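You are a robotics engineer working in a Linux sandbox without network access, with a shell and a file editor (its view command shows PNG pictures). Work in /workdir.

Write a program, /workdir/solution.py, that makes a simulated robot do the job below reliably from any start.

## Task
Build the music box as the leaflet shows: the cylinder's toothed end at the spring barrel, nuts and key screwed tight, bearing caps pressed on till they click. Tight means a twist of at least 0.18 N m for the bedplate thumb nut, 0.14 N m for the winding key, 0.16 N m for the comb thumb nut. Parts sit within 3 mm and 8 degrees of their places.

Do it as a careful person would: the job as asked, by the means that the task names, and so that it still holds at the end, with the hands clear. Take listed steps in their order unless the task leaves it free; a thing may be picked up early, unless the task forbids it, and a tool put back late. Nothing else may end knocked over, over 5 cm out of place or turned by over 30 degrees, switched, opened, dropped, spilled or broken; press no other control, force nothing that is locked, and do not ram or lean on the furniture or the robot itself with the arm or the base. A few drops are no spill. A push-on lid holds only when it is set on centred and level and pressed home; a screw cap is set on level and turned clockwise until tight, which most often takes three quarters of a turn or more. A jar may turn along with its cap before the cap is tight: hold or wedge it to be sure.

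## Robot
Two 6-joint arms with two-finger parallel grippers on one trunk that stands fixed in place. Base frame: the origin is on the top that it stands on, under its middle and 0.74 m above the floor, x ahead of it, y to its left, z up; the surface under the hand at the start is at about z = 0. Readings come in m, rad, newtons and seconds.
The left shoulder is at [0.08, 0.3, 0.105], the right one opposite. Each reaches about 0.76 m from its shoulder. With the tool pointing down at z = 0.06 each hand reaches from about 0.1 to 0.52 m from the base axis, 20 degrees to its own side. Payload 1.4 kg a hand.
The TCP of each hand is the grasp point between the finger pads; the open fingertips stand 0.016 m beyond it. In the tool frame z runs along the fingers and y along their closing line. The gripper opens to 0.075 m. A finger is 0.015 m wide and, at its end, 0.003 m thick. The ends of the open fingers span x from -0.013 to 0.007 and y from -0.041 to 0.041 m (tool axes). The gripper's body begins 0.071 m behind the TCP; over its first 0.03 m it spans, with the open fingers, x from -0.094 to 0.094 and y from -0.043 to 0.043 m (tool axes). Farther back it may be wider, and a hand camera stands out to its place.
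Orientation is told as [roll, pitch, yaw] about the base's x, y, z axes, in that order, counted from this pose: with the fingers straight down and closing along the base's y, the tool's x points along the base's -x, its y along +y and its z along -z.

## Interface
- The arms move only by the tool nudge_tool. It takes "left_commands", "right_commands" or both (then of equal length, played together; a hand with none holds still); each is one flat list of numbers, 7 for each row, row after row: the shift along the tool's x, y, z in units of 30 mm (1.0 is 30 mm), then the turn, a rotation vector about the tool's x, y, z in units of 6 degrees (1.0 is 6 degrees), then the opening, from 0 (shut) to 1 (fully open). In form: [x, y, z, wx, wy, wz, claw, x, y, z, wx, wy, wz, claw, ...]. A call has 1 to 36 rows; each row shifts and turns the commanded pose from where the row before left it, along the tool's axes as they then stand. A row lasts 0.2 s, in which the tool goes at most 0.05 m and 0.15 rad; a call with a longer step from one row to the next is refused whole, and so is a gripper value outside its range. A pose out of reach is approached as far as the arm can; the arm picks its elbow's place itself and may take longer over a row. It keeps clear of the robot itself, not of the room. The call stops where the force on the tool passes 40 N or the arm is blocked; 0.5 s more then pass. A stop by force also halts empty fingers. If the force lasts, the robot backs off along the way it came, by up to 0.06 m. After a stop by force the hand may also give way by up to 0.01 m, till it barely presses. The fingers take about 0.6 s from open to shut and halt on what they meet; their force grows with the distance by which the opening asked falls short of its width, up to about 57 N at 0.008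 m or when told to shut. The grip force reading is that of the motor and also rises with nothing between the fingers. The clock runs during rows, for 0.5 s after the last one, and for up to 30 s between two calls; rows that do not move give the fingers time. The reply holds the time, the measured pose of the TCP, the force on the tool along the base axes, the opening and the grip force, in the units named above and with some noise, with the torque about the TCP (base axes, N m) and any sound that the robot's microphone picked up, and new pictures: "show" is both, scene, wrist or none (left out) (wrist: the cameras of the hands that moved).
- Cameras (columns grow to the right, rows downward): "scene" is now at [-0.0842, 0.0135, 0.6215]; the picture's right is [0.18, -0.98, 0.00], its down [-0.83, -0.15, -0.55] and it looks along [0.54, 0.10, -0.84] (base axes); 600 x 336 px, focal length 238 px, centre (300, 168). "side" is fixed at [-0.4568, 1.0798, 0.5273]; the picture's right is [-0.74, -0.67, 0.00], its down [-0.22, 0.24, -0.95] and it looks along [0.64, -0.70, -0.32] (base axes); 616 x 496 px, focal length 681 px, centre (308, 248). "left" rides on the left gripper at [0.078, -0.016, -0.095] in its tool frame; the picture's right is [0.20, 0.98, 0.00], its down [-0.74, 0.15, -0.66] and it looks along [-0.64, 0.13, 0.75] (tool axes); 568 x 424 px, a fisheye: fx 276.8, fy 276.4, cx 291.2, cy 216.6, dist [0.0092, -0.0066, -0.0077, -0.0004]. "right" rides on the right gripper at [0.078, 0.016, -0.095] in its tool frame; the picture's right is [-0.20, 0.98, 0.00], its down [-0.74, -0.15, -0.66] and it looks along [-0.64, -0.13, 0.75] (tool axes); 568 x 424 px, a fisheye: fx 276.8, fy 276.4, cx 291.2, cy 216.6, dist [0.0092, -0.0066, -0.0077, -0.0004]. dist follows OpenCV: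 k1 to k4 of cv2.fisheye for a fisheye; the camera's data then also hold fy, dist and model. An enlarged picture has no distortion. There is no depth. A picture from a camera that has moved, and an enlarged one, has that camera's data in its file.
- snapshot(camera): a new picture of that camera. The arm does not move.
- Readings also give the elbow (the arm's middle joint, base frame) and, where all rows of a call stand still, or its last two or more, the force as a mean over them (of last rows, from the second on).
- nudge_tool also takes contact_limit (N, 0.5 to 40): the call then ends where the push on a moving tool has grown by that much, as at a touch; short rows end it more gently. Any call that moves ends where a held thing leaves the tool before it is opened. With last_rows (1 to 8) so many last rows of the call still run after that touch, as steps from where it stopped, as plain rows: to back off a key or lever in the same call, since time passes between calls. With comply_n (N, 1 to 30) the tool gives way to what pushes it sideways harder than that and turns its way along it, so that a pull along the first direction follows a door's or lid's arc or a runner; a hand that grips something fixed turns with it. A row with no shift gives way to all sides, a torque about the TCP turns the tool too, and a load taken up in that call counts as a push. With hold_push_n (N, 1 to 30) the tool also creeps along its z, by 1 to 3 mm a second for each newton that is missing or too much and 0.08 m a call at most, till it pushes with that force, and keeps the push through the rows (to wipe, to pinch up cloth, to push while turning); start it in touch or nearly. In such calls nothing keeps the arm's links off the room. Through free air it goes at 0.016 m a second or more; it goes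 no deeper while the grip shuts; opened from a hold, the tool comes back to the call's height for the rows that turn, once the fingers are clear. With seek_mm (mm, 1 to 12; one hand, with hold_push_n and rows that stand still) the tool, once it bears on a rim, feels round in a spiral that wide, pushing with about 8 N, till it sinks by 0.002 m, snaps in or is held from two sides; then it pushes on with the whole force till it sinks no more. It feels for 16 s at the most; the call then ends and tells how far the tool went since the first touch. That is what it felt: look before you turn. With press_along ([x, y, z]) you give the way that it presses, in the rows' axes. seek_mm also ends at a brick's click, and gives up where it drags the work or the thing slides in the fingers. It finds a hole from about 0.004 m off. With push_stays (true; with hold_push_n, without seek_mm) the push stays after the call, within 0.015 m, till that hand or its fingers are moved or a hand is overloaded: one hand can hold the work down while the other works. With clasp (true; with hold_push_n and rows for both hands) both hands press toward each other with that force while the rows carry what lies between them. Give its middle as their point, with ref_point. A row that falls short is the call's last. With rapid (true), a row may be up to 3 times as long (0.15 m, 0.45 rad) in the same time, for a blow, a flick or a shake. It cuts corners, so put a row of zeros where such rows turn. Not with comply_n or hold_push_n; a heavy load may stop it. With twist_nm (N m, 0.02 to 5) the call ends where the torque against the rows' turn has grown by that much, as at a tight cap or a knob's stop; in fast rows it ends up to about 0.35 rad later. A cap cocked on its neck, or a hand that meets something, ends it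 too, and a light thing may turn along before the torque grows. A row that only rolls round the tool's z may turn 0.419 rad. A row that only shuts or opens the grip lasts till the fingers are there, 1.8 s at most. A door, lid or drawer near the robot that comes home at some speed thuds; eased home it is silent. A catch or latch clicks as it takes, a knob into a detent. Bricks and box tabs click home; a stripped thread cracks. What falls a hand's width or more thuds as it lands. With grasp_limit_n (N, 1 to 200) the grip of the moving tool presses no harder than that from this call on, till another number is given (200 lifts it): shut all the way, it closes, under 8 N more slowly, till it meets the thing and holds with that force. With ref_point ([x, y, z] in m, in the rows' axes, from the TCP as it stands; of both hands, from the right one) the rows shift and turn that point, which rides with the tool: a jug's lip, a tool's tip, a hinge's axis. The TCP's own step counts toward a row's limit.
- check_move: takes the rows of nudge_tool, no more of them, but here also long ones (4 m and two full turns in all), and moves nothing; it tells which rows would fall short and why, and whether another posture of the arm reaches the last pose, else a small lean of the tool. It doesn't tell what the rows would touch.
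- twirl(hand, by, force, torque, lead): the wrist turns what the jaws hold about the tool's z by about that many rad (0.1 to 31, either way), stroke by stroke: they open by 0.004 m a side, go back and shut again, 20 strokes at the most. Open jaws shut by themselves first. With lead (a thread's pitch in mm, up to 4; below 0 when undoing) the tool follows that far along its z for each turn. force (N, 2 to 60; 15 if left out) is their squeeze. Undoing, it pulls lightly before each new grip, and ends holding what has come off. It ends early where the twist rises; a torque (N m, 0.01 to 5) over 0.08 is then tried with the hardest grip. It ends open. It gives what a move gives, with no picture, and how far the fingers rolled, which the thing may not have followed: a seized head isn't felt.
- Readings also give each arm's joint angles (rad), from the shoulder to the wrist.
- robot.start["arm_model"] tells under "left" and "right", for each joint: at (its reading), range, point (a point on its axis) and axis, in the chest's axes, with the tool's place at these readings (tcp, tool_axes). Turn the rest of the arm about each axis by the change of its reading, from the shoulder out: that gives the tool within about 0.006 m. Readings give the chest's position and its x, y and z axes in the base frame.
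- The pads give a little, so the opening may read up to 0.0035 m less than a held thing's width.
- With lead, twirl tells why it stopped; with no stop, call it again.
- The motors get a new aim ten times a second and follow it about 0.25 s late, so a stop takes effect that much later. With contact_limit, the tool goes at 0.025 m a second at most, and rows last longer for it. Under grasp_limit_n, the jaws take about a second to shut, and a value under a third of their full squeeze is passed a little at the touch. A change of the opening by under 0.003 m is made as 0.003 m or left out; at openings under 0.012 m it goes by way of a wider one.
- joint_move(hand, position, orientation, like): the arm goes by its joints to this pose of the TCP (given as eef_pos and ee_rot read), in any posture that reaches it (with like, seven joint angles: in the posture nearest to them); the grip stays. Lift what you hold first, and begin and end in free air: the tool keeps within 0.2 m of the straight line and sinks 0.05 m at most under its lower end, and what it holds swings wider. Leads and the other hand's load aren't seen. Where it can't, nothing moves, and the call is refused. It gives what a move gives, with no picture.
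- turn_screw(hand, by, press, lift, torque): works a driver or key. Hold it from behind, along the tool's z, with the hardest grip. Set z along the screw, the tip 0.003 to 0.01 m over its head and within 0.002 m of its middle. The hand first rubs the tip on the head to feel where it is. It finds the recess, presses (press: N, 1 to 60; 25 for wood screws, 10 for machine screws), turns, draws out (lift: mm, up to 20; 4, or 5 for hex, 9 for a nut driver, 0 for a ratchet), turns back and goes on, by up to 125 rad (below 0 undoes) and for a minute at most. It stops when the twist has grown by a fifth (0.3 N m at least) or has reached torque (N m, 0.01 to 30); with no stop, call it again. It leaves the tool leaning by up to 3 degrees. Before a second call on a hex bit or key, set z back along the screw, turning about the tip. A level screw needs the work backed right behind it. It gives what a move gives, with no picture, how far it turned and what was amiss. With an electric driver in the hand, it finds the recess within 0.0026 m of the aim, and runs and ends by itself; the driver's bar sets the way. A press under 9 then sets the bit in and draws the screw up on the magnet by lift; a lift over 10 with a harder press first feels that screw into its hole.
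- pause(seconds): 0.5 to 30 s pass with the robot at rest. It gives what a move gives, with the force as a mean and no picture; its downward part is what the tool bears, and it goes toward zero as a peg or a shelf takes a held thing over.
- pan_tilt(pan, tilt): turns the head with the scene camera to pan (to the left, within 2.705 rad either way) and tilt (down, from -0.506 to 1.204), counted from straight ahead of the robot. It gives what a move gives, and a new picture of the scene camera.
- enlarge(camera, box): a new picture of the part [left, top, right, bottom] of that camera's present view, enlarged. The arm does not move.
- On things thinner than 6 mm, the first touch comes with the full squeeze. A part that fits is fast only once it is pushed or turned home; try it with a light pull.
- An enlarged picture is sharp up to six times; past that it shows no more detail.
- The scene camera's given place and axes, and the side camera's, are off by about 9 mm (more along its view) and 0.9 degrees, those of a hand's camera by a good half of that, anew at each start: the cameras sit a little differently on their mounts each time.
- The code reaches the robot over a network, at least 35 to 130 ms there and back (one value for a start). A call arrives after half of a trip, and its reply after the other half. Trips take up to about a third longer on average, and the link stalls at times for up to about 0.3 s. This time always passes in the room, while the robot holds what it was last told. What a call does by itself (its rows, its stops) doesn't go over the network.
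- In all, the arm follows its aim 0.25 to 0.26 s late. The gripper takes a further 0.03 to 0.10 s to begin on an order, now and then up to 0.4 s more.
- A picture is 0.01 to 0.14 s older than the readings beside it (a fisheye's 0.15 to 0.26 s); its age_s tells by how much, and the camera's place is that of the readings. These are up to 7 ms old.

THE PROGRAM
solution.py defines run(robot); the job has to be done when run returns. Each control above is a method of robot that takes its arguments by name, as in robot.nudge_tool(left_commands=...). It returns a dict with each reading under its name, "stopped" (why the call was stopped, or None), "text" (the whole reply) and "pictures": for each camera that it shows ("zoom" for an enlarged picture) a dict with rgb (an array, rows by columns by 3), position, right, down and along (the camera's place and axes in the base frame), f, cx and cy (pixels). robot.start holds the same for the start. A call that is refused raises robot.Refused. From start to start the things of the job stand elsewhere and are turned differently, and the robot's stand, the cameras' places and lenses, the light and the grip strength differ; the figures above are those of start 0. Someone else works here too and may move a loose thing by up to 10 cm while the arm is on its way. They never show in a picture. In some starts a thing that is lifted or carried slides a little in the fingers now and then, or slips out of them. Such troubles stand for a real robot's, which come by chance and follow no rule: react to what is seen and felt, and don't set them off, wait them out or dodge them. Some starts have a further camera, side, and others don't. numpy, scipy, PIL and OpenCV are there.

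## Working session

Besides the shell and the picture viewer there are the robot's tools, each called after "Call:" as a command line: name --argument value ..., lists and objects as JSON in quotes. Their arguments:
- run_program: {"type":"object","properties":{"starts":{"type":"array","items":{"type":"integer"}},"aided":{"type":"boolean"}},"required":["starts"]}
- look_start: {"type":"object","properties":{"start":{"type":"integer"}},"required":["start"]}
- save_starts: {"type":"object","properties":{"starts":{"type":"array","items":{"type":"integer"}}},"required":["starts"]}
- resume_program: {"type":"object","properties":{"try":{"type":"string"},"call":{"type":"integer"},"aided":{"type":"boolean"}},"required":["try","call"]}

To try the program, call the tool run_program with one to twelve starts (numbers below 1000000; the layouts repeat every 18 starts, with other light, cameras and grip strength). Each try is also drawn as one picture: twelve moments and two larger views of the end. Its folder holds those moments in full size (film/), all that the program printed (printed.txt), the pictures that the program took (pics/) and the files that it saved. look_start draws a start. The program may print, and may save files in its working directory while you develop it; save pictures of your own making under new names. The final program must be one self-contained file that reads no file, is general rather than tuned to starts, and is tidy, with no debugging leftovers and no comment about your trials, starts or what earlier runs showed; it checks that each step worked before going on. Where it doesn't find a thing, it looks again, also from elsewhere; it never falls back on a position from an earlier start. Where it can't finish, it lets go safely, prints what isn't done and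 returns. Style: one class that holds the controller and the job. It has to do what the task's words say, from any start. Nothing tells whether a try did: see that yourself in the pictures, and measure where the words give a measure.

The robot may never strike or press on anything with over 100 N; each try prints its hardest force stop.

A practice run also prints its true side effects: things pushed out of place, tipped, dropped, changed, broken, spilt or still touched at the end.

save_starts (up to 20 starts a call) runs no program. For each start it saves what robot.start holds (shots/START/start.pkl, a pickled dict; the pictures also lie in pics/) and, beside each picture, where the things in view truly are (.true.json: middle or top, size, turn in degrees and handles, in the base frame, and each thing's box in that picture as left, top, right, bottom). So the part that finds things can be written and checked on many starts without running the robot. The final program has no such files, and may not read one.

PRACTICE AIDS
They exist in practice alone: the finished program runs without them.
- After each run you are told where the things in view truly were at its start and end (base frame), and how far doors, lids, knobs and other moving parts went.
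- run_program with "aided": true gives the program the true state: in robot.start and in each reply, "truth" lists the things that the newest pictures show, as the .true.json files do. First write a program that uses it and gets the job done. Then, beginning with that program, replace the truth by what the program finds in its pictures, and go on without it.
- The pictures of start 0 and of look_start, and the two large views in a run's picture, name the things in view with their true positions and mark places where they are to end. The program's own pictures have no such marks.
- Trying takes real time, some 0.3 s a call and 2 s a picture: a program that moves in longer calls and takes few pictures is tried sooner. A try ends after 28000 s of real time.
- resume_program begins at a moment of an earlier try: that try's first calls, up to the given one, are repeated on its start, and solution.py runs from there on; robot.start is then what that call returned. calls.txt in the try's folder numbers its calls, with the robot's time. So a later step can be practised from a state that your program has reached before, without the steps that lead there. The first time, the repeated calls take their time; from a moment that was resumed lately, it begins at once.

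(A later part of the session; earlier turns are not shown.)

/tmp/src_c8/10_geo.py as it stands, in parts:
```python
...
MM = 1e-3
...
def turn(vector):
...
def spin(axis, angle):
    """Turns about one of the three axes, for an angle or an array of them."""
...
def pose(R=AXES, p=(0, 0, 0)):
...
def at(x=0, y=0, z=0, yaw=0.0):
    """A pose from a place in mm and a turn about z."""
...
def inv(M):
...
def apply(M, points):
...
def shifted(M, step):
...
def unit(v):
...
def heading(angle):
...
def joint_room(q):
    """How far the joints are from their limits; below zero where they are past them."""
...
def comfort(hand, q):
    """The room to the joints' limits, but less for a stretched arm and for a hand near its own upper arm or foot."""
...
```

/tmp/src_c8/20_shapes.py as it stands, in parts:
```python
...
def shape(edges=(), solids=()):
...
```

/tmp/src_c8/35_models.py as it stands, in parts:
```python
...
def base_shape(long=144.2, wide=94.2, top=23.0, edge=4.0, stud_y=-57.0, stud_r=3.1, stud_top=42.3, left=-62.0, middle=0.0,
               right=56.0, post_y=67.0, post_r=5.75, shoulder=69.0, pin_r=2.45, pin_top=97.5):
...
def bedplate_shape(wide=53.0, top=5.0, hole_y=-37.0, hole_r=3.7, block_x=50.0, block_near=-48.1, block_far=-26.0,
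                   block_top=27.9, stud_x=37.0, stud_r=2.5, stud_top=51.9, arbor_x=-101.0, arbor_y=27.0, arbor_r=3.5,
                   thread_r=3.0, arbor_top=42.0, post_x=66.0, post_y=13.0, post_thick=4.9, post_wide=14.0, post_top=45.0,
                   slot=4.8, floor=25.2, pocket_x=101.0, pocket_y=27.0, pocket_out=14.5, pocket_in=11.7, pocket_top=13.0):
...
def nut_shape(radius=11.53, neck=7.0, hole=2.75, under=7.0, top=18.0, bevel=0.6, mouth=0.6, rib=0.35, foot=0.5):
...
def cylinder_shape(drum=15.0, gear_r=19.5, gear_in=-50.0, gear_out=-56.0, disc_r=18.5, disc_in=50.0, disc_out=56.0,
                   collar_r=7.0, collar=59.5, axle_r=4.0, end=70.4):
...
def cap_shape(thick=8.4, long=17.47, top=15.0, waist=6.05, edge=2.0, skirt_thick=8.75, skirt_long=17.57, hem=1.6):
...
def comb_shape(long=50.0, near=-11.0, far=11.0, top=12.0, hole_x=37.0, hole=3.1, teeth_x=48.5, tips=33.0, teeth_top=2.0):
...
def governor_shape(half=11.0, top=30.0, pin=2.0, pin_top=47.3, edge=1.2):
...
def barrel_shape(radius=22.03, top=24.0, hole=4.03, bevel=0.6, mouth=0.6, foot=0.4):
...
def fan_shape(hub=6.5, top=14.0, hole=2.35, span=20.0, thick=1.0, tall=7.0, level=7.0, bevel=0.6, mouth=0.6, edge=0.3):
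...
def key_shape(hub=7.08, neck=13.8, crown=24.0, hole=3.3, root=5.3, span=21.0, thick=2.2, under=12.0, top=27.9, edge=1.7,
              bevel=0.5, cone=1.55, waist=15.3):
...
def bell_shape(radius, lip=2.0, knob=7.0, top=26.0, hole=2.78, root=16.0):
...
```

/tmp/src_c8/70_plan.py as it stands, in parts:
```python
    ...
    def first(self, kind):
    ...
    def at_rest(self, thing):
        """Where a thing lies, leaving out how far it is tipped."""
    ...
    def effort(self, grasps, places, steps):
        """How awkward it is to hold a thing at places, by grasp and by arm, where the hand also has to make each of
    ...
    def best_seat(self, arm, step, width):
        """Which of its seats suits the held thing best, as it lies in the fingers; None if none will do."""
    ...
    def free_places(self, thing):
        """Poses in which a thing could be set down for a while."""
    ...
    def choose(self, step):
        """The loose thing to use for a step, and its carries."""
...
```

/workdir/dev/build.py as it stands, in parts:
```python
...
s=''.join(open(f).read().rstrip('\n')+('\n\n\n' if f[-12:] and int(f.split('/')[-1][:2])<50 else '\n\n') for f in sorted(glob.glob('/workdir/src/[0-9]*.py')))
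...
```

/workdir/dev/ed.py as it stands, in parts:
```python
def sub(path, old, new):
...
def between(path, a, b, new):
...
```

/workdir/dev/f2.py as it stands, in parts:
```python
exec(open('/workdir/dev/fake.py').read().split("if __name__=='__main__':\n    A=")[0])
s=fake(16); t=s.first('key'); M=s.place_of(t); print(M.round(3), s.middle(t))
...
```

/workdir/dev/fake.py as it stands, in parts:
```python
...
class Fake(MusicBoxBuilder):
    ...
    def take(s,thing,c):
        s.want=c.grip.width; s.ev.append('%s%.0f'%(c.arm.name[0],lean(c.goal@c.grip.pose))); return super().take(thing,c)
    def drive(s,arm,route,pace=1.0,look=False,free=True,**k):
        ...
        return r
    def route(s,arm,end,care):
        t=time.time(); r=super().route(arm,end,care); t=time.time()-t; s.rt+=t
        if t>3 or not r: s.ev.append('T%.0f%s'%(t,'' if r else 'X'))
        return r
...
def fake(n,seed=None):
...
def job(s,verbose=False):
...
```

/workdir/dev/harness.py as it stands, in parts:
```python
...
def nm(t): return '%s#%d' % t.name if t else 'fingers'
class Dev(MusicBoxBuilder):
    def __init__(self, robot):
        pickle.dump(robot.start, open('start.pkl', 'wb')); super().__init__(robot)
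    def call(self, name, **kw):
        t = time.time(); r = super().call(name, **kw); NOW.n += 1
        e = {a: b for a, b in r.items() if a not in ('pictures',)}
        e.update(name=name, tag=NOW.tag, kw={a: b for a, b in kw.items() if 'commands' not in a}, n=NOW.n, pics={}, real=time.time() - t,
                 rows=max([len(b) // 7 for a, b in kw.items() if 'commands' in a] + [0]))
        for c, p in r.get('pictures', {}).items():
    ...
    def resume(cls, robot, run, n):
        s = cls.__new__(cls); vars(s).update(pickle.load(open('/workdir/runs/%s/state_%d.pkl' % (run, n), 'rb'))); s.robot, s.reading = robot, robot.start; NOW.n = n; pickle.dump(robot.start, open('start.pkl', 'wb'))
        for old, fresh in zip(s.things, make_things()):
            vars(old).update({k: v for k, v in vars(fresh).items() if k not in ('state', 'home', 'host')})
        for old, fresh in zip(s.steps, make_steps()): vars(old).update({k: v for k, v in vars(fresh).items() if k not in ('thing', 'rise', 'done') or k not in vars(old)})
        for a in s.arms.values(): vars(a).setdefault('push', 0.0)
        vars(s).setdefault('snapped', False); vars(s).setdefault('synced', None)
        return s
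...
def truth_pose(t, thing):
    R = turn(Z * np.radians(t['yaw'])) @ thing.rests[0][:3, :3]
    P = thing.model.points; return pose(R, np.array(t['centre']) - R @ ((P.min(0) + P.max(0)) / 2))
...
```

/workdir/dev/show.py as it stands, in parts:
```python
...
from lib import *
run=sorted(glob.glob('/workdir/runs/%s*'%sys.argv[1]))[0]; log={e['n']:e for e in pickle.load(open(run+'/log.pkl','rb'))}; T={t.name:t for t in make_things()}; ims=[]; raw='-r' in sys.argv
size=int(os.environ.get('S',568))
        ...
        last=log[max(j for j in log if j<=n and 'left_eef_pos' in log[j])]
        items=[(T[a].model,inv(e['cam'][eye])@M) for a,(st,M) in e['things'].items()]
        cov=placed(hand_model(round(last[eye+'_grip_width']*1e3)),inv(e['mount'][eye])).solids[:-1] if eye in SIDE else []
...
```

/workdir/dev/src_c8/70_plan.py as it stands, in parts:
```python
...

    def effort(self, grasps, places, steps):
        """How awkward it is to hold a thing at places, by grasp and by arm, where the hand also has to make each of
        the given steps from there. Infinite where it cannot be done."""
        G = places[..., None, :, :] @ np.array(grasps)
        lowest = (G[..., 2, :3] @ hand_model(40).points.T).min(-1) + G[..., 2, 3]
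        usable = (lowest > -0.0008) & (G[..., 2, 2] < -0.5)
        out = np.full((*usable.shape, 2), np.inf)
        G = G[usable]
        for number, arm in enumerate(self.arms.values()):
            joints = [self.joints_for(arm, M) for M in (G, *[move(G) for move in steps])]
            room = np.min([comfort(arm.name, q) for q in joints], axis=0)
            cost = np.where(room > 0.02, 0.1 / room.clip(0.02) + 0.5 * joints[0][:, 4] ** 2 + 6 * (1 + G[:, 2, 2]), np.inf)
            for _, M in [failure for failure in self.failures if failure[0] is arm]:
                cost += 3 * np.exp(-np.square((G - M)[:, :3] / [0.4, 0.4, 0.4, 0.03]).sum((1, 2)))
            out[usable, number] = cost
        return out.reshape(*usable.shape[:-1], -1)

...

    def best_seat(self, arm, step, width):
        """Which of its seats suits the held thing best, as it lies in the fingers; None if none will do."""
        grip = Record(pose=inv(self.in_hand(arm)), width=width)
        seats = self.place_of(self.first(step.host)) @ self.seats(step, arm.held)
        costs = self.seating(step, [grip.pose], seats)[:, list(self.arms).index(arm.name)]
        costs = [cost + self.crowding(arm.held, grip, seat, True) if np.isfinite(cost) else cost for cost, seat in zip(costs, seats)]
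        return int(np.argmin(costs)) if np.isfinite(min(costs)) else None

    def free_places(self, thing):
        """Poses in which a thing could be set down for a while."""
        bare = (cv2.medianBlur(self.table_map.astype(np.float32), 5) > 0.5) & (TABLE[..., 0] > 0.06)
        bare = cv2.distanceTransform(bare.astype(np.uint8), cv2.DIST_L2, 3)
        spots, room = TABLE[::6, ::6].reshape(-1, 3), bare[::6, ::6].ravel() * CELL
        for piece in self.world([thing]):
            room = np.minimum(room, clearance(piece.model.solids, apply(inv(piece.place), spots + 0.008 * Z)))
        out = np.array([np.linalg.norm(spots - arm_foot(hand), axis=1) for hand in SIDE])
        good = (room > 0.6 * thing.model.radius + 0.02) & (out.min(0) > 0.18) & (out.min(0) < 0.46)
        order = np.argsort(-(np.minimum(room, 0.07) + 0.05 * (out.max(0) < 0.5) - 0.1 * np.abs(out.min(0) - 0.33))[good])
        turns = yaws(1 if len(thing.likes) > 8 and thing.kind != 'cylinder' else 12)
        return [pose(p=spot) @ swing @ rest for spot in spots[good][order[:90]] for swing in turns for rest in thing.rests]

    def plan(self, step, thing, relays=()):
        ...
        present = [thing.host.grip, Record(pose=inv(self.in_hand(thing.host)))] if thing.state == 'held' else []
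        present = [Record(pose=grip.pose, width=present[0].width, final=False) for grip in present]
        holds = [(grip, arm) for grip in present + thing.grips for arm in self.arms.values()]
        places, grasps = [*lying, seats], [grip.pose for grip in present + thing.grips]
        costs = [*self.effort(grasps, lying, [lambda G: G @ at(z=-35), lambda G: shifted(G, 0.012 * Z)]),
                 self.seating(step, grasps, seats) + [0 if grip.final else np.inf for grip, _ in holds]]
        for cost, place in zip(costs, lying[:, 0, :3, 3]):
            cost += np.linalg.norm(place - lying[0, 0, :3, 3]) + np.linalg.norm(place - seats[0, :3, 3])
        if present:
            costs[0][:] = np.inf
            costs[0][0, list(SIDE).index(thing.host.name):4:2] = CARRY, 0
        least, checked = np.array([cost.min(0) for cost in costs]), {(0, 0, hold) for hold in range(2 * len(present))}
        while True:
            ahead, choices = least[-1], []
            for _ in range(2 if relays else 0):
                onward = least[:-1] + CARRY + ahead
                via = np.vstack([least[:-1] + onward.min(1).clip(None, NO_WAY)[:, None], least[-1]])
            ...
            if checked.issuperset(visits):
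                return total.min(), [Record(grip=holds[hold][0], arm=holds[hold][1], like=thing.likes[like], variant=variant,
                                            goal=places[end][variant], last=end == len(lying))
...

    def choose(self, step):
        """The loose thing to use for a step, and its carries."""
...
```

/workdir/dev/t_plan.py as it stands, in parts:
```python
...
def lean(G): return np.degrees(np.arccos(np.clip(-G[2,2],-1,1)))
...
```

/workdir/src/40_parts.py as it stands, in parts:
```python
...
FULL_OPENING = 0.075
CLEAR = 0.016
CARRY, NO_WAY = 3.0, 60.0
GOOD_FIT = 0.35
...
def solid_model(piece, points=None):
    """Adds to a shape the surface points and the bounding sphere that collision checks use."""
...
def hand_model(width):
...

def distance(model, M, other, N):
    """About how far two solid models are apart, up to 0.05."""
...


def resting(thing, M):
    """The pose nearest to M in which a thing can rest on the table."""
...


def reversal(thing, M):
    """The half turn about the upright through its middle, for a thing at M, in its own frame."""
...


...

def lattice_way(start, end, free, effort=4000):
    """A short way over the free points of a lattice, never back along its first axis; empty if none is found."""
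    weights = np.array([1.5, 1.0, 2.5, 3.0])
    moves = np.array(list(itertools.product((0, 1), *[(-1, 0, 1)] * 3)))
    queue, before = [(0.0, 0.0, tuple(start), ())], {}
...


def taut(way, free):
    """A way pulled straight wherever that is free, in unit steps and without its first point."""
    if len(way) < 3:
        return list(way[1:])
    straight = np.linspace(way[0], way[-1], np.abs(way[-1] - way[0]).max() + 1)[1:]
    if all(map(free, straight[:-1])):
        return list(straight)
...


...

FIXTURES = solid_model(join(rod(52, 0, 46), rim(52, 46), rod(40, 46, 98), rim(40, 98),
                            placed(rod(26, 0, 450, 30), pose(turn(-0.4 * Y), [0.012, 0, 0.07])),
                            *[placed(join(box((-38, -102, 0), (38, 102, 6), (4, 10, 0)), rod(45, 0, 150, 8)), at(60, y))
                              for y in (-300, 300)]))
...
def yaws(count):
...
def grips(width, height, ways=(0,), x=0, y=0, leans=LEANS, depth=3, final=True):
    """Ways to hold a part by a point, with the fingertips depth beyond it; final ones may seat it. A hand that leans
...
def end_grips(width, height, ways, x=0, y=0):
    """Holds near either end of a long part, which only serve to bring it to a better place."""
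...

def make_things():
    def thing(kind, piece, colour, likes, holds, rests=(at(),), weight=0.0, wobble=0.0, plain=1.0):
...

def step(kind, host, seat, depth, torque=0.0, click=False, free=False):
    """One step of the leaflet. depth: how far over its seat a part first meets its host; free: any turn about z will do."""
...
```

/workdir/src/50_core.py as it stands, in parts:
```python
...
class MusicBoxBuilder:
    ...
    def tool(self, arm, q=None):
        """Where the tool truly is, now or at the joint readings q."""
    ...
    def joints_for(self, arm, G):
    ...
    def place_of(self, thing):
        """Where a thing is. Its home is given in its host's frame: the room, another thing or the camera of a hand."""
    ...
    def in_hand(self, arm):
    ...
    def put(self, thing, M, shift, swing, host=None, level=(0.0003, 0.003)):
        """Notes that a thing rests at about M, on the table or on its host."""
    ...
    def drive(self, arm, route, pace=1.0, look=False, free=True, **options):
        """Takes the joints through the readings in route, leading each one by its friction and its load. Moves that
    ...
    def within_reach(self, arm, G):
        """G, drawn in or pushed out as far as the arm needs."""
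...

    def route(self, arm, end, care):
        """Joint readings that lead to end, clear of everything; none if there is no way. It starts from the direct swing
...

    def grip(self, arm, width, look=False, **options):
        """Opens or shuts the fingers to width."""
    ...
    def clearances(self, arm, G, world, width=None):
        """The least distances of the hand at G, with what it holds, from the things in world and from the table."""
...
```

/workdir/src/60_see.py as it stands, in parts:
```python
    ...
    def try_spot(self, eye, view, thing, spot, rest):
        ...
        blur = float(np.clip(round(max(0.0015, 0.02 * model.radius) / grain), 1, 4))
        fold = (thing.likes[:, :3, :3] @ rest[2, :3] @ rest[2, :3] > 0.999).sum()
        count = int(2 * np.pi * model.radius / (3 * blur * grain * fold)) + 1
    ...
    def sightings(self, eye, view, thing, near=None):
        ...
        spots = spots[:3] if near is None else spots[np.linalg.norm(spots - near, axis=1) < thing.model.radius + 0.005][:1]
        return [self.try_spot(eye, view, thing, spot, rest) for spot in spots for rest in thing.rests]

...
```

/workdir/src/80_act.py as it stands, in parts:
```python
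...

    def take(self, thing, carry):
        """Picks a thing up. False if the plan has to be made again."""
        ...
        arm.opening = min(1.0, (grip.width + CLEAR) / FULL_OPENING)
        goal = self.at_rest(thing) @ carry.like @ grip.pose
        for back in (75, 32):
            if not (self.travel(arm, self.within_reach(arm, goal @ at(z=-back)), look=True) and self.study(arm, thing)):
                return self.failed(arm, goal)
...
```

```bash
cd /workdir && cd dev && python3 - <<'E'
from ed import *
between('40_parts.py','def resting(','def reversal(','''def rests_of(thing):
    """The ways in which a thing may be lying."""
    return thing.rests if thing.tipped else thing.rests[:1]


def folds(thing, rest):
    """In how many turns about the upright a thing that lies so looks the same."""
    return int((thing.likes[:, :3, :3] @ rest[2, :3] @ rest[2, :3] > 0.999).sum())


def resting(thing, M, floor=0.0):
    """The pose nearest to M in which a thing can rest at the height floor."""
    up, height = max(((like[:3, :3] @ rest[2, :3], rest[2, 3]) for rest in rests_of(thing) for like in thing.likes),
                     key=lambda way: way[0] @ M[2, :3])
    axis = np.cross(up, M[2, :3])
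    return pose(M[:3, :3] @ turn(unit(axis) * np.arctan2(np.linalg.norm(axis), up @ M[2, :3])), [*M[:2, 3], floor + height])


def slewed(G, angle):
    """The tool turned about the upright through its fingertips."""
    tips = G @ at(z=13)
    return pose(spin(2, angle) @ tips[..., :3, :3], tips[..., :3, 3]) @ at(z=-13)


''')
between('40_parts.py','def make_things(','def step(','''def ring(width, height, way=0):
    """Holds from all round one line of closing, by which a part that has tipped over is turned up a quarter at a time."""
    return grips(width, height, (way,), leans=[quarter + lean for quarter in (0, 90, 180, 270) for lean in (-20, 0, 20, 52)], final=False)


def make_things():
    def thing(kind, piece, colour, likes, holds, rings=(), tilts=(), perches=(), stand=0.0, weight=0.0, wobble=0.0, plain=1.0):
        """likes: the turns that leave it looking the same; tilts: the turns about x and y, in degrees, by which it
        rests on the table other than upright; perches: those from which it falls upright; wobble: how far it may
        rock when it lies tipped; plain: how much of its outline shows, compared with other things."""
        model = solid_model(piece)
        holds, rings = ([grip for grip in some if distance(open_hand(grip), grip.pose, model, at()) > 0] for some in (holds, rings))
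        tilts, perches = ([pose(turn(np.radians([*tilt, 0]))) for tilt in some] for some in (tilts, perches))
        tilts, perches = ([shifted(M, -Z * apply(M, model.points)[:, 2].min()) for M in some] for some in (tilts, perches))
        return Record(kind=kind, model=model, colour=colour, likes=likes, grips=holds, rings=rings, rests=[at(z=stand), *tilts],
                      perches=perches, weight=weight, wobble=wobble, plain=plain, tipped=kind == 'key', state='lost', host=None, home=None)

    def nut(kind, piece, colour, width, tilt):
        return thing(kind, piece, colour, yaws(24), grips(width, 11), ring(width, 9.5), [(tilt, 0), (90, 0), (180, 0)])

    rolls = pose(spin(0, np.radians(np.arange(0, 360, 15))))
    lying = pose(spin(0, np.pi / 2), np.array([0, 14, 7]) * MM)
    by_wings = [grip for leans, depth in (((55, -55, 70, -70, 90, -90, 110, -110, 125, -125), 4.5), ((-41,), 1.5))
                for grip in grips(42, 21, (90,), leans=leans, depth=depth, final=False)]
    by_ends = [Record(pose=inv(lying) @ grip.pose, width=grip.width, final=False) for grip in grips(26, 7, (0, 180), y=1)]
    things = [thing('base', base_shape(), 'wood', yaws(1), [], stand=6),
              thing('bedplate', bedplate_shape(), 'tan', yaws(1), grips(22, 12, (0, 180), y=-37), weight=8.0),
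              thing('cylinder', cylinder_shape(), 'brass', rolls, grips(30, -3, (0, 180)) + end_grips(30, -3, (0, 180), 30), stand=18.4),
              thing('comb', comb_shape(), 'steel', yaws(1), grips(22, 7.5, (0, 180)) + end_grips(22, 7.5, (0, 180), 35)),
              thing('governor', governor_shape(), 'black', yaws(4), grips(22, 18), ring(22, 15), [(90, 0)]),
              thing('barrel', barrel_shape(), 'orange', yaws(24), grips(44, 9), ring(44, 12), [(90, 0)]),
              thing('fan', fan_shape(), 'brass', yaws(2), grips(13, 7) + grips(40, 7, (90,), final=False), ring(40, 7, 90),
                    [(90, 0)], wobble=0.2),
              thing('key', key_shape(), 'steel', yaws(2), grips(14, 17), by_wings + by_ends, [(90, 0)], wobble=0.1, plain=0.6)]
    for _ in range(2):
        things += [nut('bedplate nut', nut_shape(13.0, 7.3, 3.33), 'black', 26, 51), nut('comb nut', nut_shape(), 'brass', 23, 57),
                   thing('cap', cap_shape(), 'red', yaws(2), grips(17, 8, (90,)) + grips(35, 8) + end_grips(17, 8, (90,), y=10),
                         ring(17, 7.5, 90) + ring(35, 7.5), [(0, 90), (90, 0), (180, 0)])]
    things += [thing(size + ' bell', bell_shape(radius), 'steel', yaws(24), grips(14, 21),
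                     ring(14, 23.5) + grips(14, 23.5, leans=(tilt - 38, 50 - tilt), final=False) + ring(2 * radius, 1.5),
                     [(tilt, 0), (180, 0)], [(42, 0)])
               for size, radius, tilt in (('large', 25, 131), ('middle', 21.5, 125), ('small', 18, 118))]
    for number, one in enumerate(things):
        one.name = (one.kind, number)
    return things


''')
sub('40_parts.py','def distance(','''def open_hand(grip):
    return hand_model(round(min(grip.width + CLEAR, FULL_OPENING) / MM))


def distance(''')
between('70_plan.py','    def effort(','    def best_seat(','''    def effort(self, grasps, places, moves, least, slew=0.0):
        """How awkward it is to hold a thing at places, by grasp and by arm; infinite where it cannot be done. The hand
        also has to make each of the moves from there, for which it is taken to have at least the room least."""
        grasps = np.array(grasps)
        heights = np.einsum('...j,gjk->...gk', places[..., 2, :], grasps)
        usable = heights[..., 2] < -0.5
        usable[usable] = (heights[usable][:, :3] @ HAND_HULL.T).min(-1) + heights[usable][:, 3] > -0.0008
        *where, which = np.nonzero(usable)
        G, out = slewed(places[tuple(where)] @ grasps[which], slew), np.full((*usable.shape, 2), np.inf)
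        for number, arm in enumerate(self.arms.values()):
            q = self.joints_for(arm, G)
            fine = joint_room(q) > 0
            held, q, cost = G[fine], q[fine], np.full(len(G), np.inf)
            room = np.min([comfort(arm.name, q), *[comfort(arm.name, self.joints_for(arm, move(held))).clip(least) for move in moves]], axis=0)
            cost[fine] = np.where(room > 0.015, 0.1 / room.clip(0.015) + 0.5 * q[:, 4] ** 2 + 6 * (1 + held[:, 2, 2]), np.inf)
            for _, M in [failure for failure in self.failures if failure[0] is arm]:
                cost += 3 * np.exp(-np.square((G - M)[:, :3] / [0.4, 0.4, 0.4, 0.03]).sum((1, 2)))
            out[usable, number] = cost
        return out.reshape(*usable.shape[:-1], -1)

    def crowding(self, thing, grip, place, given, slew=0.0):
        """A cost that grows as the open hand comes near other things, with the thing held at place; and as the
        thing itself does, unless that place is given."""
        G, world, hand = slewed(place @ grip.pose, slew), self.world([thing]), open_hand(grip)
        room = min(distance(hand, G, piece.model, piece.place) for piece in world)
        if not given:
            room = min(room, *[distance(thing.model, place, piece.model, piece.place) + 0.004 for piece in world])
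        if room < 0.0002 or slew and distance(hand, G, thing.model, place) < 0.001:
            return np.inf
        return max(0, 0.005 / room - 0.5) + max(0, 3 - 100 * distance(hand, G, FIXTURES, at()))

    def picking(self, grasps, places, slew=0.0):
        return self.effort(grasps, places, [lambda G: G @ at(z=-35), lambda G: shifted(G, 0.012 * Z)], 0.02, slew)

    def seating(self, step, grasps, seats):
        steep = np.einsum('sj,gj->sg', seats[:, 2], np.array(grasps)[:, :, 2]) > -0.83
        return 1.5 * self.effort(grasps, seats, [lambda G: shifted(G, Z * (step.depth + 0.01))], -1) + 2 * steep.repeat(2, 1)

''')
between('70_plan.py','        turns = yaws(1 if','        if present:','''        ways = [way for rest in [*rests_of(thing), *thing.perches * thing.tipped] for way in yaws(1 if folds(thing, rest) > 8 else 12) @ rest]
        return [pose(p=spot) @ way for spot in spots[good][order[:90]] for way in ways]

    def plan(self, step, thing, relays=()):
        """The cheapest way from where a thing lies to its seat, as a cost and a list of carries. It may be set down
        at the relays, to be taken up in another way or by the other hand. A light thing may be taken askew, as the
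        closing fingers turn it square."""
        seats = self.place_of(self.first(step.host)) @ self.seats(step, thing)
        here, below = self.at_rest(thing), resting(thing, self.place_of(thing))
        lying = np.array([here if (here - below)[2, 3] > 0.005 else below, *relays])[:, None] @ thing.likes
        present = [thing.host.grip, Record(pose=inv(self.in_hand(thing.host)))] if thing.state == 'held' else []
        present = [Record(pose=grip.pose, width=present[0].width, final=False) for grip in present]
        options = present + thing.grips + thing.rings * thing.tipped
        holds, grasps = [(grip, arm) for grip in options for arm in self.arms.values()], [grip.pose for grip in options]
        slews = (0,) if thing.weight or not relays else (0, 0.3, -0.3)
        places = [np.vstack([lying[0]] * len(slews)), *lying[1:], seats]
        costs = [np.vstack([self.picking(grasps, lying[0], slew) + 15 * abs(slew) for slew in slews]), *self.picking(grasps, lying)[1:],
                 self.seating(step, grasps, seats) + [0 if grip.final else np.inf for grip, _ in holds]]
        slews = np.repeat(slews, len(thing.likes))
        for cost, place in zip(costs, lying[:, 0, :3, 3]):
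            cost += np.linalg.norm(place - lying[0, 0, :3, 3]) + np.linalg.norm(place - seats[0, :3, 3])
''')
sub('70_plan.py','for _ in range(2 if relays else 0):','for _ in range(3 if relays else 0):')
between('70_plan.py','                return total.min(), [Record(','    def choose(','''                return total.min(), [Record(grip=holds[hold][0], arm=holds[hold][1], like=thing.likes[like % len(thing.likes)],
                                            slew=slews[like], goal=places[end][variant], last=end == len(lying))
                                     for (_, like, hold), (end, variant, _) in zip(visits[::2], visits[1::2])]
            for place, like, hold in set(visits) - checked:
                costs[place][like, hold] += self.crowding(thing, holds[hold][0], places[place][like], place in (0, len(lying)),
                                                          slews[like] if place == 0 else 0)
                least[place] = costs[place].min(0)
                checked.add((place, like, hold))

''')
sub('40_parts.py','FIXTURES = ','HAND_HULL = hand_model(40).points[ConvexHull(hand_model(40).points).vertices]\nFIXTURES = ')
sub('40_parts.py','CARRY, NO_WAY = 3.0, 60.0','CARRY, NO_WAY = 3.0, 80.0')
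sub('80_act.py','''        goal = self.at_rest(thing) @ carry.like @ grip.pose
        for back''','''        goal = self.grasp(thing, carry)
        for back''')
sub('80_act.py','            goal = self.at_rest(thing) @ carry.like @ grip.pose','            goal = self.grasp(thing, carry)')
sub('80_act.py','    def take(','''    def grasp(self, thing, carry):
        return slewed(self.at_rest(thing) @ carry.like @ carry.grip.pose, carry.slew)

    def take(''')
sub('60_see.py','for spot in spots for rest in thing.rests]','for spot in spots for rest in rests_of(thing)]')
sub('60_see.py',"fold = (thing.likes[:, :3, :3] @ rest[2, :3] @ rest[2, :3] > 0.999).sum()","fold = folds(thing, rest)")
sub('/workdir/dev/harness.py',"@ thing.rests[0][:3, :3]","@ thing.rests[thing.kind == 'key'][:3, :3]")
sub('/workdir/dev/harness.py',"if k not in ('state', 'home', 'host')})","if k not in ('state', 'home', 'host', 'tipped') or k not in vars(old)})")
sub('/workdir/dev/harness.py',"zip(s.things, make_things()):","zip(s.things, sorted(make_things(), key=lambda t: [x.kind for x in s.things].index(t.kind) if 0 else 0)):")
sub('/workdir/dev/harness.py',"zip(s.things, sorted(make_things(), key=lambda t: [x.kind for x in s.things].index(t.kind) if 0 else 0)):","[(t, dict_first(t)) for t in s.things]:")
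sub('/workdir/dev/harness.py',"class Dev(","def dict_first(t, T=make_things()):\n    return Record(**{**vars(next(x for x in T if x.kind == t.kind)), 'name': t.name})\nclass Dev(")
sub('/workdir/dev/show.py',"T={t.name:t for t in make_things()}","T={t.kind:t for t in make_things()}")
sub('/workdir/dev/show.py',"T[a].model","T[a[0]].model")
sub('/workdir/dev/fake.py',"s.ev.append('%s%.0f'%(c.arm.name[0],lean(c.goal@c.grip.pose)))","s.ev.append('%s%.0f'%(c.arm.name[0],lean(c.goal@c.grip.pose))); c.slew and s.ev.append('Slew')")
E
cd /workdir && python3 dev/build.py x_full && python3 -W ignore - <<'E'
exec(open('/workdir/dev/replay.py').read())
for t in make_things(): print(t.kind,len(t.grips),len(t.rings),[round(r[2,3]*1e3,1) for r in t.rests])
E
(python3 -W ignore dev/fake.py 0 1 2 3 4 5 6 7 8 > /tmp/a.txt 2>&1 & python3 -W ignore dev/fake.py 9 10 11 12 13 14 15 16 17 > /tmp/b.txt 2>&1; wait); cat /tmp/a.txt /tmp/b.txt
```

```text
base 0 0 [np.float64(6.0)]
bedplate 14 0 [np.float64(0.0)]
cylinder 60 0 [np.float64(18.4)]
comb 60 0 [np.float64(0.0)]
governor 10 16 [np.float64(0.0), np.float64(11.0)]
barrel 10 16 [np.float64(0.0), np.float64(22.0)]
fan 20 16 [np.float64(0.0), np.float64(6.5)]
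key 10 31 [np.float64(0.0), np.float64(6.9)]
bedplate nut 10 16 [np.float64(0.0), np.float64(5.2), np.float64(13.1), np.float64(18.0)]
comb nut 10 16 [np.float64(0.0), np.float64(5.4), np.float64(11.6), np.float64(18.0)]
cap 40 32 [np.float64(0.0), np.float64(8.4), np.float64(17.5), np.float64(14.4)]
bedplate nut 10 16 [np.float64(0.0), np.float64(5.2), np.float64(13.1), np.float64(18.0)]
comb nut 10 16 [np.float64(0.0), np.float64(5.4), np.float64(11.6), np.float64(18.0)]
cap 40 32 [np.float64(0.0), np.float64(8.4), np.float64(17.5), np.float64(14.4)]
large bell 10 26 [np.float64(0.0), np.float64(22.4), np.float64(26.0)]
middle bell 10 27 [np.float64(0.0), np.float64(20.0), np.float64(26.0)]
small bell 10 28 [np.float64(0.0), np.float64(18.1), np.float64(26.0)]
Still running in the background as job /tmp/bash_jobs.1000/94508840ab31 (pid 10186).
```

```bash
cat /tmp/a.txt /tmp/b.txt; ps aux | grep fake | head -3
```

```text
0 27s (14) path 87 z 110/169 large bell: r48
1 27s (16) path 91 z 107/169 key: l20 l55 r10 /2.6
2 20s (12) path 77 z 110/173 
3 26s (16) path 97 z 107/203 bedplate: l40
4 32s (18) path 87 z 108/214 cylinder: l40 T6; key: l0 l55 l0 /3.8
5 22s (13) path 73 z 106/172 key: l0 l41 l10 /3.8
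6 27s (14) path 85 z 105/168 
7 23s (13) path 91 z 103/174 key: l0 l55 l10 /3.2
9 19s (13) path 79 z 108/180 
10 33s (16) path 89 z 104/169 comb: r30 Slew; key: l0 l41 l10 /3.4
11 23s (14) path 75 z 104/171 small bell: l40
12 26s (15) path 92 z 106/173 key: l0 l41 l10 /3.8
13 23s (14) path 96 z 108/172 key: l0 l41 l0 /3.8; middle bell: r40
14 22s (14) path 97 z 106/172 
15 25s (14) path 88 z 107/200 bedplate: l40; key: l55 NOTRAVEL F:take l0 l41 l10 /3.8
16 18s (11) path 64 z 115/216 key: STUCK[[0.13, 0.37]]; middle bell: l40
17 19s (12) path 67 z 117/191 
agent    10316  0.0  0.0   4320  2684 ?        S    16:09   0:00 grep fake
```

```bash
kill -- -$(cat /tmp/bash_jobs.1000/94508840ab31/pid); cd /workdir && cat > dev/f3.py <<'E'
exec(open('/workdir/dev/fake.py').read().split("if __name__=='__main__':\n    A=")[0])
STOP=True
s=fake(int(sys.argv[1]))
try: job(s)
except KeyboardInterrupt: pass
arm,q,goal=s.bad; end=s.joints_for(arm,goal); W=s.world(); print(s.ev,arm.name,arm.held and arm.held.kind,q,end,comfort(arm.name,np.array([q,end])),s.tool(arm)[:3,3],goal[:3,3],s.place_of(s.base)[:3,3])
for k in np.linspace(0,1,11):
    G=s.tool(arm,q+(end-q)*k); print('%.1f'%k,G[:3,3].round(2),[ '%.0f/%.2f'%(s.clearances(arm,shifted(G,z*Z),W)[0]*1e3,comfort(arm.name,s.joints_for(arm,shifted(G,z*Z)))) for z in (0,0.03,0.06,0.09,0.12)])
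E
timeout 200 python3 -W ignore dev/f3.py 8 & timeout 200 python3 -W ignore dev/f3.py 15 > /tmp/b.txt; wait; head -3 /tmp/b.txt
```

```text
['l30', 'T12X', 'T12X', 'NOTRAVELH'] left bedplate [0.78 0.95 0.78 1.05 0.38 0.77] [-0.93  0.89  0.9   1.13 -0.48 -1.11] [0.1  0.13] [0.42 0.71 0.05] [ 0.33 -0.14  0.04] [0.29 0.34 0.01]
0.0 [0.42 0.71 0.05] ['20/0.10', '29/0.04', '38/-1.00', '50/-1.00', '50/-1.00']
0.1 [0.48 0.63 0.04] ['-18/0.10', '-16/0.04', '-7/-1.00', '3/-1.00', '12/-1.00']
0.2 [0.53 0.54 0.04] ['-61/0.11', '-59/0.05', '-65/-1.00', '-59/-1.00', '-51/-1.00']
0.3 [0.56 0.45 0.04] ['-58/0.11', '-64/0.06', '-65/-1.00', '-60/-1.00', '-51/-1.00']
0.4 [0.57 0.36 0.04] ['-58/0.11', '-65/0.06', '-66/-1.00', '-59/-1.00', '-50/-1.00']
0.5 [0.57 0.26 0.04] ['-58/0.12', '-64/0.07', '-66/-1.00', '-57/-1.00', '-48/-1.00']
0.6 [0.55 0.17 0.04] ['-52/0.12', '-51/0.07', '-66/-1.00', '-58/-1.00', '-49/-1.00']
0.7 [0.52 0.08 0.04] ['-23/0.12', '-32/0.07', '-28/-0.11', '-21/-1.00', '-13/-1.00']
0.8 [ 0.47 -0.    0.04] ['-5/0.13', '12/0.08', '38/-0.06', '50/-1.00', '50/-1.00']
0.9 [ 0.41 -0.07  0.04] ['-2/0.13', '14/0.08', '40/-0.01', '50/-1.00', '50/-1.00']
1.0 [ 0.33 -0.14  0.04] ['22/0.13', '25/0.09', '38/0.01', '50/-1.00', '50/-1.00']
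['l55', 'NOTRAVEL'] left None [-0.64  0.28  1.66  1.15  0.34 -1.73] [ 0.86  0.5   1.67  1.56  0.2  -0.29] [ 0.32 -0.03] [0.41 0.16 0.11] [0.17 0.5  0.08] [0.41 0.27 0.01]
0.0 [0.41 0.16 0.11] ['12/0.32', '39/0.27', '50/0.15', '50/0.02', '50/-0.12']
0.1 [0.41 0.22 0.1 ] ['7/0.34', '29/0.23', '44/0.11', '50/-0.02', '50/-0.16']
```

```bash
cd /workdir/dev && python3 - <<'E'
from ed import *
sub('40_parts.py','def lattice_way(start, end, free, effort=4000):','def lattice_way(start, end, free, stride, effort=900):')
sub('40_parts.py','''    moves = np.array(list(itertools.product((0, 1), *[(-1, 0, 1)] * 3)))''','''    moves = np.array(list(itertools.product((0, 1 + stride // 3), *[(-stride, 0, stride)] * 3)))''')
sub('40_parts.py','''    if len(way) < 3:
        return list(way[1:])
    straight = np.linspace(way[0], way[-1], np.abs(way[-1] - way[0]).max() + 1)[1:]
    if all(map(free, straight[:-1])):''','''    straight = np.linspace(way[0], way[-1], np.abs(way[-1] - way[0]).max() + 1)[1:]
    if len(way) < 3 or all(map(free, straight[:-1])):''')
between('50_core.py','    def route(','    def grip(','''    def route(self, arm, end):
        """Joint readings that lead to end, clear of everything; none if there is no way. It starts from the direct swing
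        of the joints, and raises, shifts and tips the hand no more than it must. Near its ends it settles for less room."""
        count, world = 2 * int(np.abs(end - arm.q).max() / 0.12) + 2, self.world()
        ends, ease = np.array([(0, 0, 0, 0), (count, 0, 0, 0)]), min(0.02, *comfort(arm.name, np.array([arm.q, end]))) - 0.02
        over = np.array([[self.clearances(arm, shifted(self.tool(arm, q), 0.012 * k * Z), world) for k in range(8)] for q in (arm.q, end)])

        def joints(node):
            q = arm.q + (end - arm.q) * node[0] / count
            G, out = self.tool(arm, q), heading(q[0])
            return self.joints_for(arm, pose(turn(np.cross(out, Z) * 0.1 * node[3]) @ G[:3, :3],
                                             G[:3, 3] + 0.012 * node[1] * Z + 0.015 * node[2] * out))

        def free(care, node):
            q, away = joints(node), np.abs(node - ends).max(1).astype(int)
            least = np.min([care * ROUTE_ROOM, *[rooms[0] - 0.002 + 0.6 * care * (rooms[k] - rooms[0]).clip(0)
                                                 for rooms, k in zip(over, away) if k < len(rooms)]], axis=0)
            return comfort(arm.name, q) > ease and (self.clearances(arm, self.tool(arm, q), world) > least).all()

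        for care, stride in ((1, 1), (1, 3), (0.4, 1), (0.4, 3)):
            way = lattice_way(*ends, functools.partial(free, care), stride)
            if len(way):
                return [joints(node) for node in taut(way, functools.partial(free, care))]
        return []

    def travel(self, arm, goal, look=False):
        end = self.joints_for(arm, goal)
        return joint_room(end) > -0.02 and self.drive(arm, self.route(arm, end), 0.6 if arm.held else 1.0, look)

''')
sub('40_parts.py','CARRY, NO_WAY','ROUTE_ROOM = np.array([0.025, 0.05])\nCARRY, NO_WAY')
sub('70_plan.py','cost += np.linalg.norm(place - lying[0, 0, :3, 3]) + np.linalg.norm(place - seats[0, :3, 3])',
 'cost += (1 + thing.weight) * (np.linalg.norm(place - lying[0, 0, :3, 3]) + np.linalg.norm(place - seats[0, :3, 3]))')
sub('80_act.py','''        for back in (75, 32):
''','''        far = [back for back in (75, 55) if comfort(arm.name, self.joints_for(arm, self.within_reach(arm, goal @ at(z=-back)))) > 0.01]
        for back in far[:1] + [32]:
''')
sub('/workdir/dev/fake.py',"def route(s,arm,end,care):\n        t=time.time(); r=super().route(arm,end,care)","def route(s,arm,end):\n        t=time.time(); r=super().route(arm,end)")
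E
cd /workdir && python3 dev/build.py x_full && cat > dev/f4.py <<'E'
exec(open('/workdir/dev/fake.py').read().split("if __name__=='__main__':\n    A=")[0])
s=fake(16); t=s.first('key'); M=resting(t,s.place_of(t))@t.likes; O=t.grips+t.rings
for sl in (0,0.3,-0.3):
    e=s.picking([g.pose for g in O],M,sl)
    for l,h in zip(*np.nonzero(np.isfinite(e))):
        g=O[h//2]; G=slewed(M[l]@g.pose,sl); print(sl,l,h,e[l,h].round(1),lean(G).round(),g.width,s.crowding(t,g,M[l],True,sl),distance(open_hand(g),G,t.model,M[l]),distance(open_hand(g),G,FIXTURES,at()))
E
timeout 300 python3 -W ignore dev/fake.py 8 15 > /tmp/a.txt 2>&1 & python3 -W ignore dev/f4.py; wait; cat /tmp/a.txt
```

```text
0 0 41 3.1 49.0 0.042 inf 0.008027066475410193 -0.03764036388944117
0 0 58 6.7 38.0 0.026000000000000002 inf 0.006597918471983731 0.01680934639735787
0.3 0 41 3.6 49.0 0.042 inf 0.00596402629180447 -0.02056955527736526
0.3 0 58 5.0 38.0 0.026000000000000002 inf 0.0013023573300510187 0.016718274396379004
-0.3 0 41 4.2 49.0 0.042 inf 0.00596402629180446 -0.03369661891824133
-0.3 0 50 5.4 20.0 0.026000000000000002 7.52432355904851 0.002844065788509856 0.011907615809011566
-0.3 0 54 7.2 30.0 0.026000000000000002 inf 0.002809840498037456 0.011481677547098178
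-0.3 0 58 7.5 38.0 0.026000000000000002 inf 0.0028098404980374005 0.011945127063153042
8 36s (23) path 87 z 122/326 bedplate: l30 T5 l10 T5; governor: r30 Slew l0; key: l0 l55 l0 /3.8
15 23s (14) path 83 z 108/200 bedplate: l40
```

```bash
cd /workdir && cat > dev/f4.py <<'E'
exec(open('/workdir/dev/fake.py').read().split("if __name__=='__main__':\n    A=")[0])
s=fake(16); t=s.first('key'); M=resting(t,s.place_of(t))@t.likes; O=t.grips+t.rings
for st in s.steps[:12]:
    th=next(x for x in s.things if x.kind==st.kind and x.state=='loose'); s.put(th,st.seat,0.001,0.01,s.first(st.host))
print(s.place_of(s.base)[:3,3])
for sl in (0,0.3,-0.3,0.5,-0.5):
    e=s.picking([g.pose for g in O],M,sl)
    for l,h in zip(*np.nonzero(np.isfinite(e))):
        g=O[h//2]; G=slewed(M[l]@g.pose,sl); 
        if h%2==0: print(sl,l,h,e[l,h].round(1),lean(G).round(),g.width,'%.1f'%s.crowding(t,g,M[l],True,sl),[(x.kind,round(d*1e3)) for x in s.things for d in [distance(open_hand(g),G,x.model,s.place_of(x))] if d<0.006],G[:3,2].round(2))
print(s.plan(s.steps[12],t,s.free_places(t))[0])
E
python3 -W ignore dev/f4.py
```

```text
[0.28 0.23 0.01]
0 0 58 6.7 38.0 0.026000000000000002 inf [('base', -17), ('bedplate', -19), ('cylinder', 6), ('barrel', -14), ('bedplate nut', -19), ('cap', 0)] [-0.61  0.09 -0.79]
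0.3 0 58 5.0 38.0 0.026000000000000002 inf [('base', -17), ('bedplate', -13), ('barrel', -6), ('key', 1), ('bedplate nut', -6)] [-0.61 -0.1  -0.79]
-0.3 0 50 5.4 20.0 0.026000000000000002 inf [('base', 1), ('bedplate', -7), ('comb', -11), ('barrel', 0), ('key', 3), ('bedplate nut', 2), ('comb nut', -7), ('cap', -3)] [-0.31  0.15 -0.94]
-0.3 0 54 7.2 30.0 0.026000000000000002 inf [('base', -9), ('bedplate', -12), ('cylinder', -5), ('comb', -11), ('barrel', -12), ('key', 3), ('bedplate nut', -13), ('comb nut', -3), ('cap', -1)] [-0.45  0.21 -0.87]
-0.3 0 58 7.5 38.0 0.026000000000000002 inf [('base', -14), ('bedplate', -12), ('cylinder', -7), ('comb', -7), ('barrel', -15), ('key', 3), ('bedplate nut', -19), ('comb nut', -3), ('cap', -21)] [-0.56  0.26 -0.79]
0.5 0 58 3.7 38.0 0.026000000000000002 inf [('base', -11), ('bedplate', -3), ('key', -1), ('bedplate nut', 4)] [-0.58 -0.22 -0.79]
-0.5 0 38 6.1 35.0 0.042 8.5 [('base', 1), ('key', 5)] [-0.34 -0.46 -0.82]
-0.5 0 54 5.8 30.0 0.026000000000000002 inf [('base', -9), ('bedplate', -18), ('cylinder', -4), ('comb', -17), ('barrel', -7), ('key', 0), ('bedplate nut', -12), ('comb nut', -13), ('cap', -2)] [-0.4   0.3  -0.87]
-0.5 0 58 6.3 38.0 0.026000000000000002 inf [('base', -13), ('bedplate', -20), ('cylinder', -6), ('comb', -14), ('barrel', -9), ('key', 0), ('bedplate nut', -19), ('comb nut', -26), ('cap', -22)] [-0.49  0.37 -0.79]
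inf
```

Call:
look_start --start 16

```text
clock: 0.0
left_eef_pos: [0.3979, 0.2932, 0.1133]
left_ee_rot: [-0.016, 0.009, 0.007]
left_wrist_force: [-0.5, 0.8, -0.5]
left_torque: [-0.02, -0.02, 0.03]
left_grip_width: 0.075
left_finger_force: 0.2
left_joint angles: [0.01, 0.438, 0.0, 1.337, 1.375, 1.553, 0.017]
left_elbow: [0.1923, 0.299, 0.344]
right_eef_pos: [0.3992, -0.2931, 0.1217]
right_ee_rot: [0.016, 0.014, -0.009]
right_wrist_force: [-0.1, 0.6, -0.7]
right_torque: [-0.02, -0.03, -0.02]
right_grip_width: 0.075
right_finger_force: 0.0
right_joint angles: [0.01, 0.45, 0.0, 1.285, 1.419, 1.555, 0.019]
right_elbow: [0.1951, -0.299, 0.343]
chest position: [0.0002, 0.0001, 0.1049]
chest axes: [[1.0, 0.0, 0.0], [0.0, 1.0, 0.0], [0.0, 0.0, 1.0]]
head pan, tilt: [0.36, 1.075]
pictures: runs/043_start16/pics/000_scene.png, runs/043_start16/pics/000_right.png, runs/043_start16/pics/000_left.png, runs/043_start16/pics/000_side.png
```

```bash
cd /workdir && python3 - <<'E'
import cv2,numpy as np
a=cv2.imread('shots/16/pics/000_scene.png'); b=cv2.imread('shots/16/pics/000_side.png') if __import__('os').path.exists('shots/16/pics/000_side.png') else a
a=cv2.resize(a[60:300,0:360],None,fx=2.6,fy=2.6,interpolation=cv2.INTER_CUBIC)
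cv2.imwrite('dev/m1.png',a)
E
```

```text
(no output)
```

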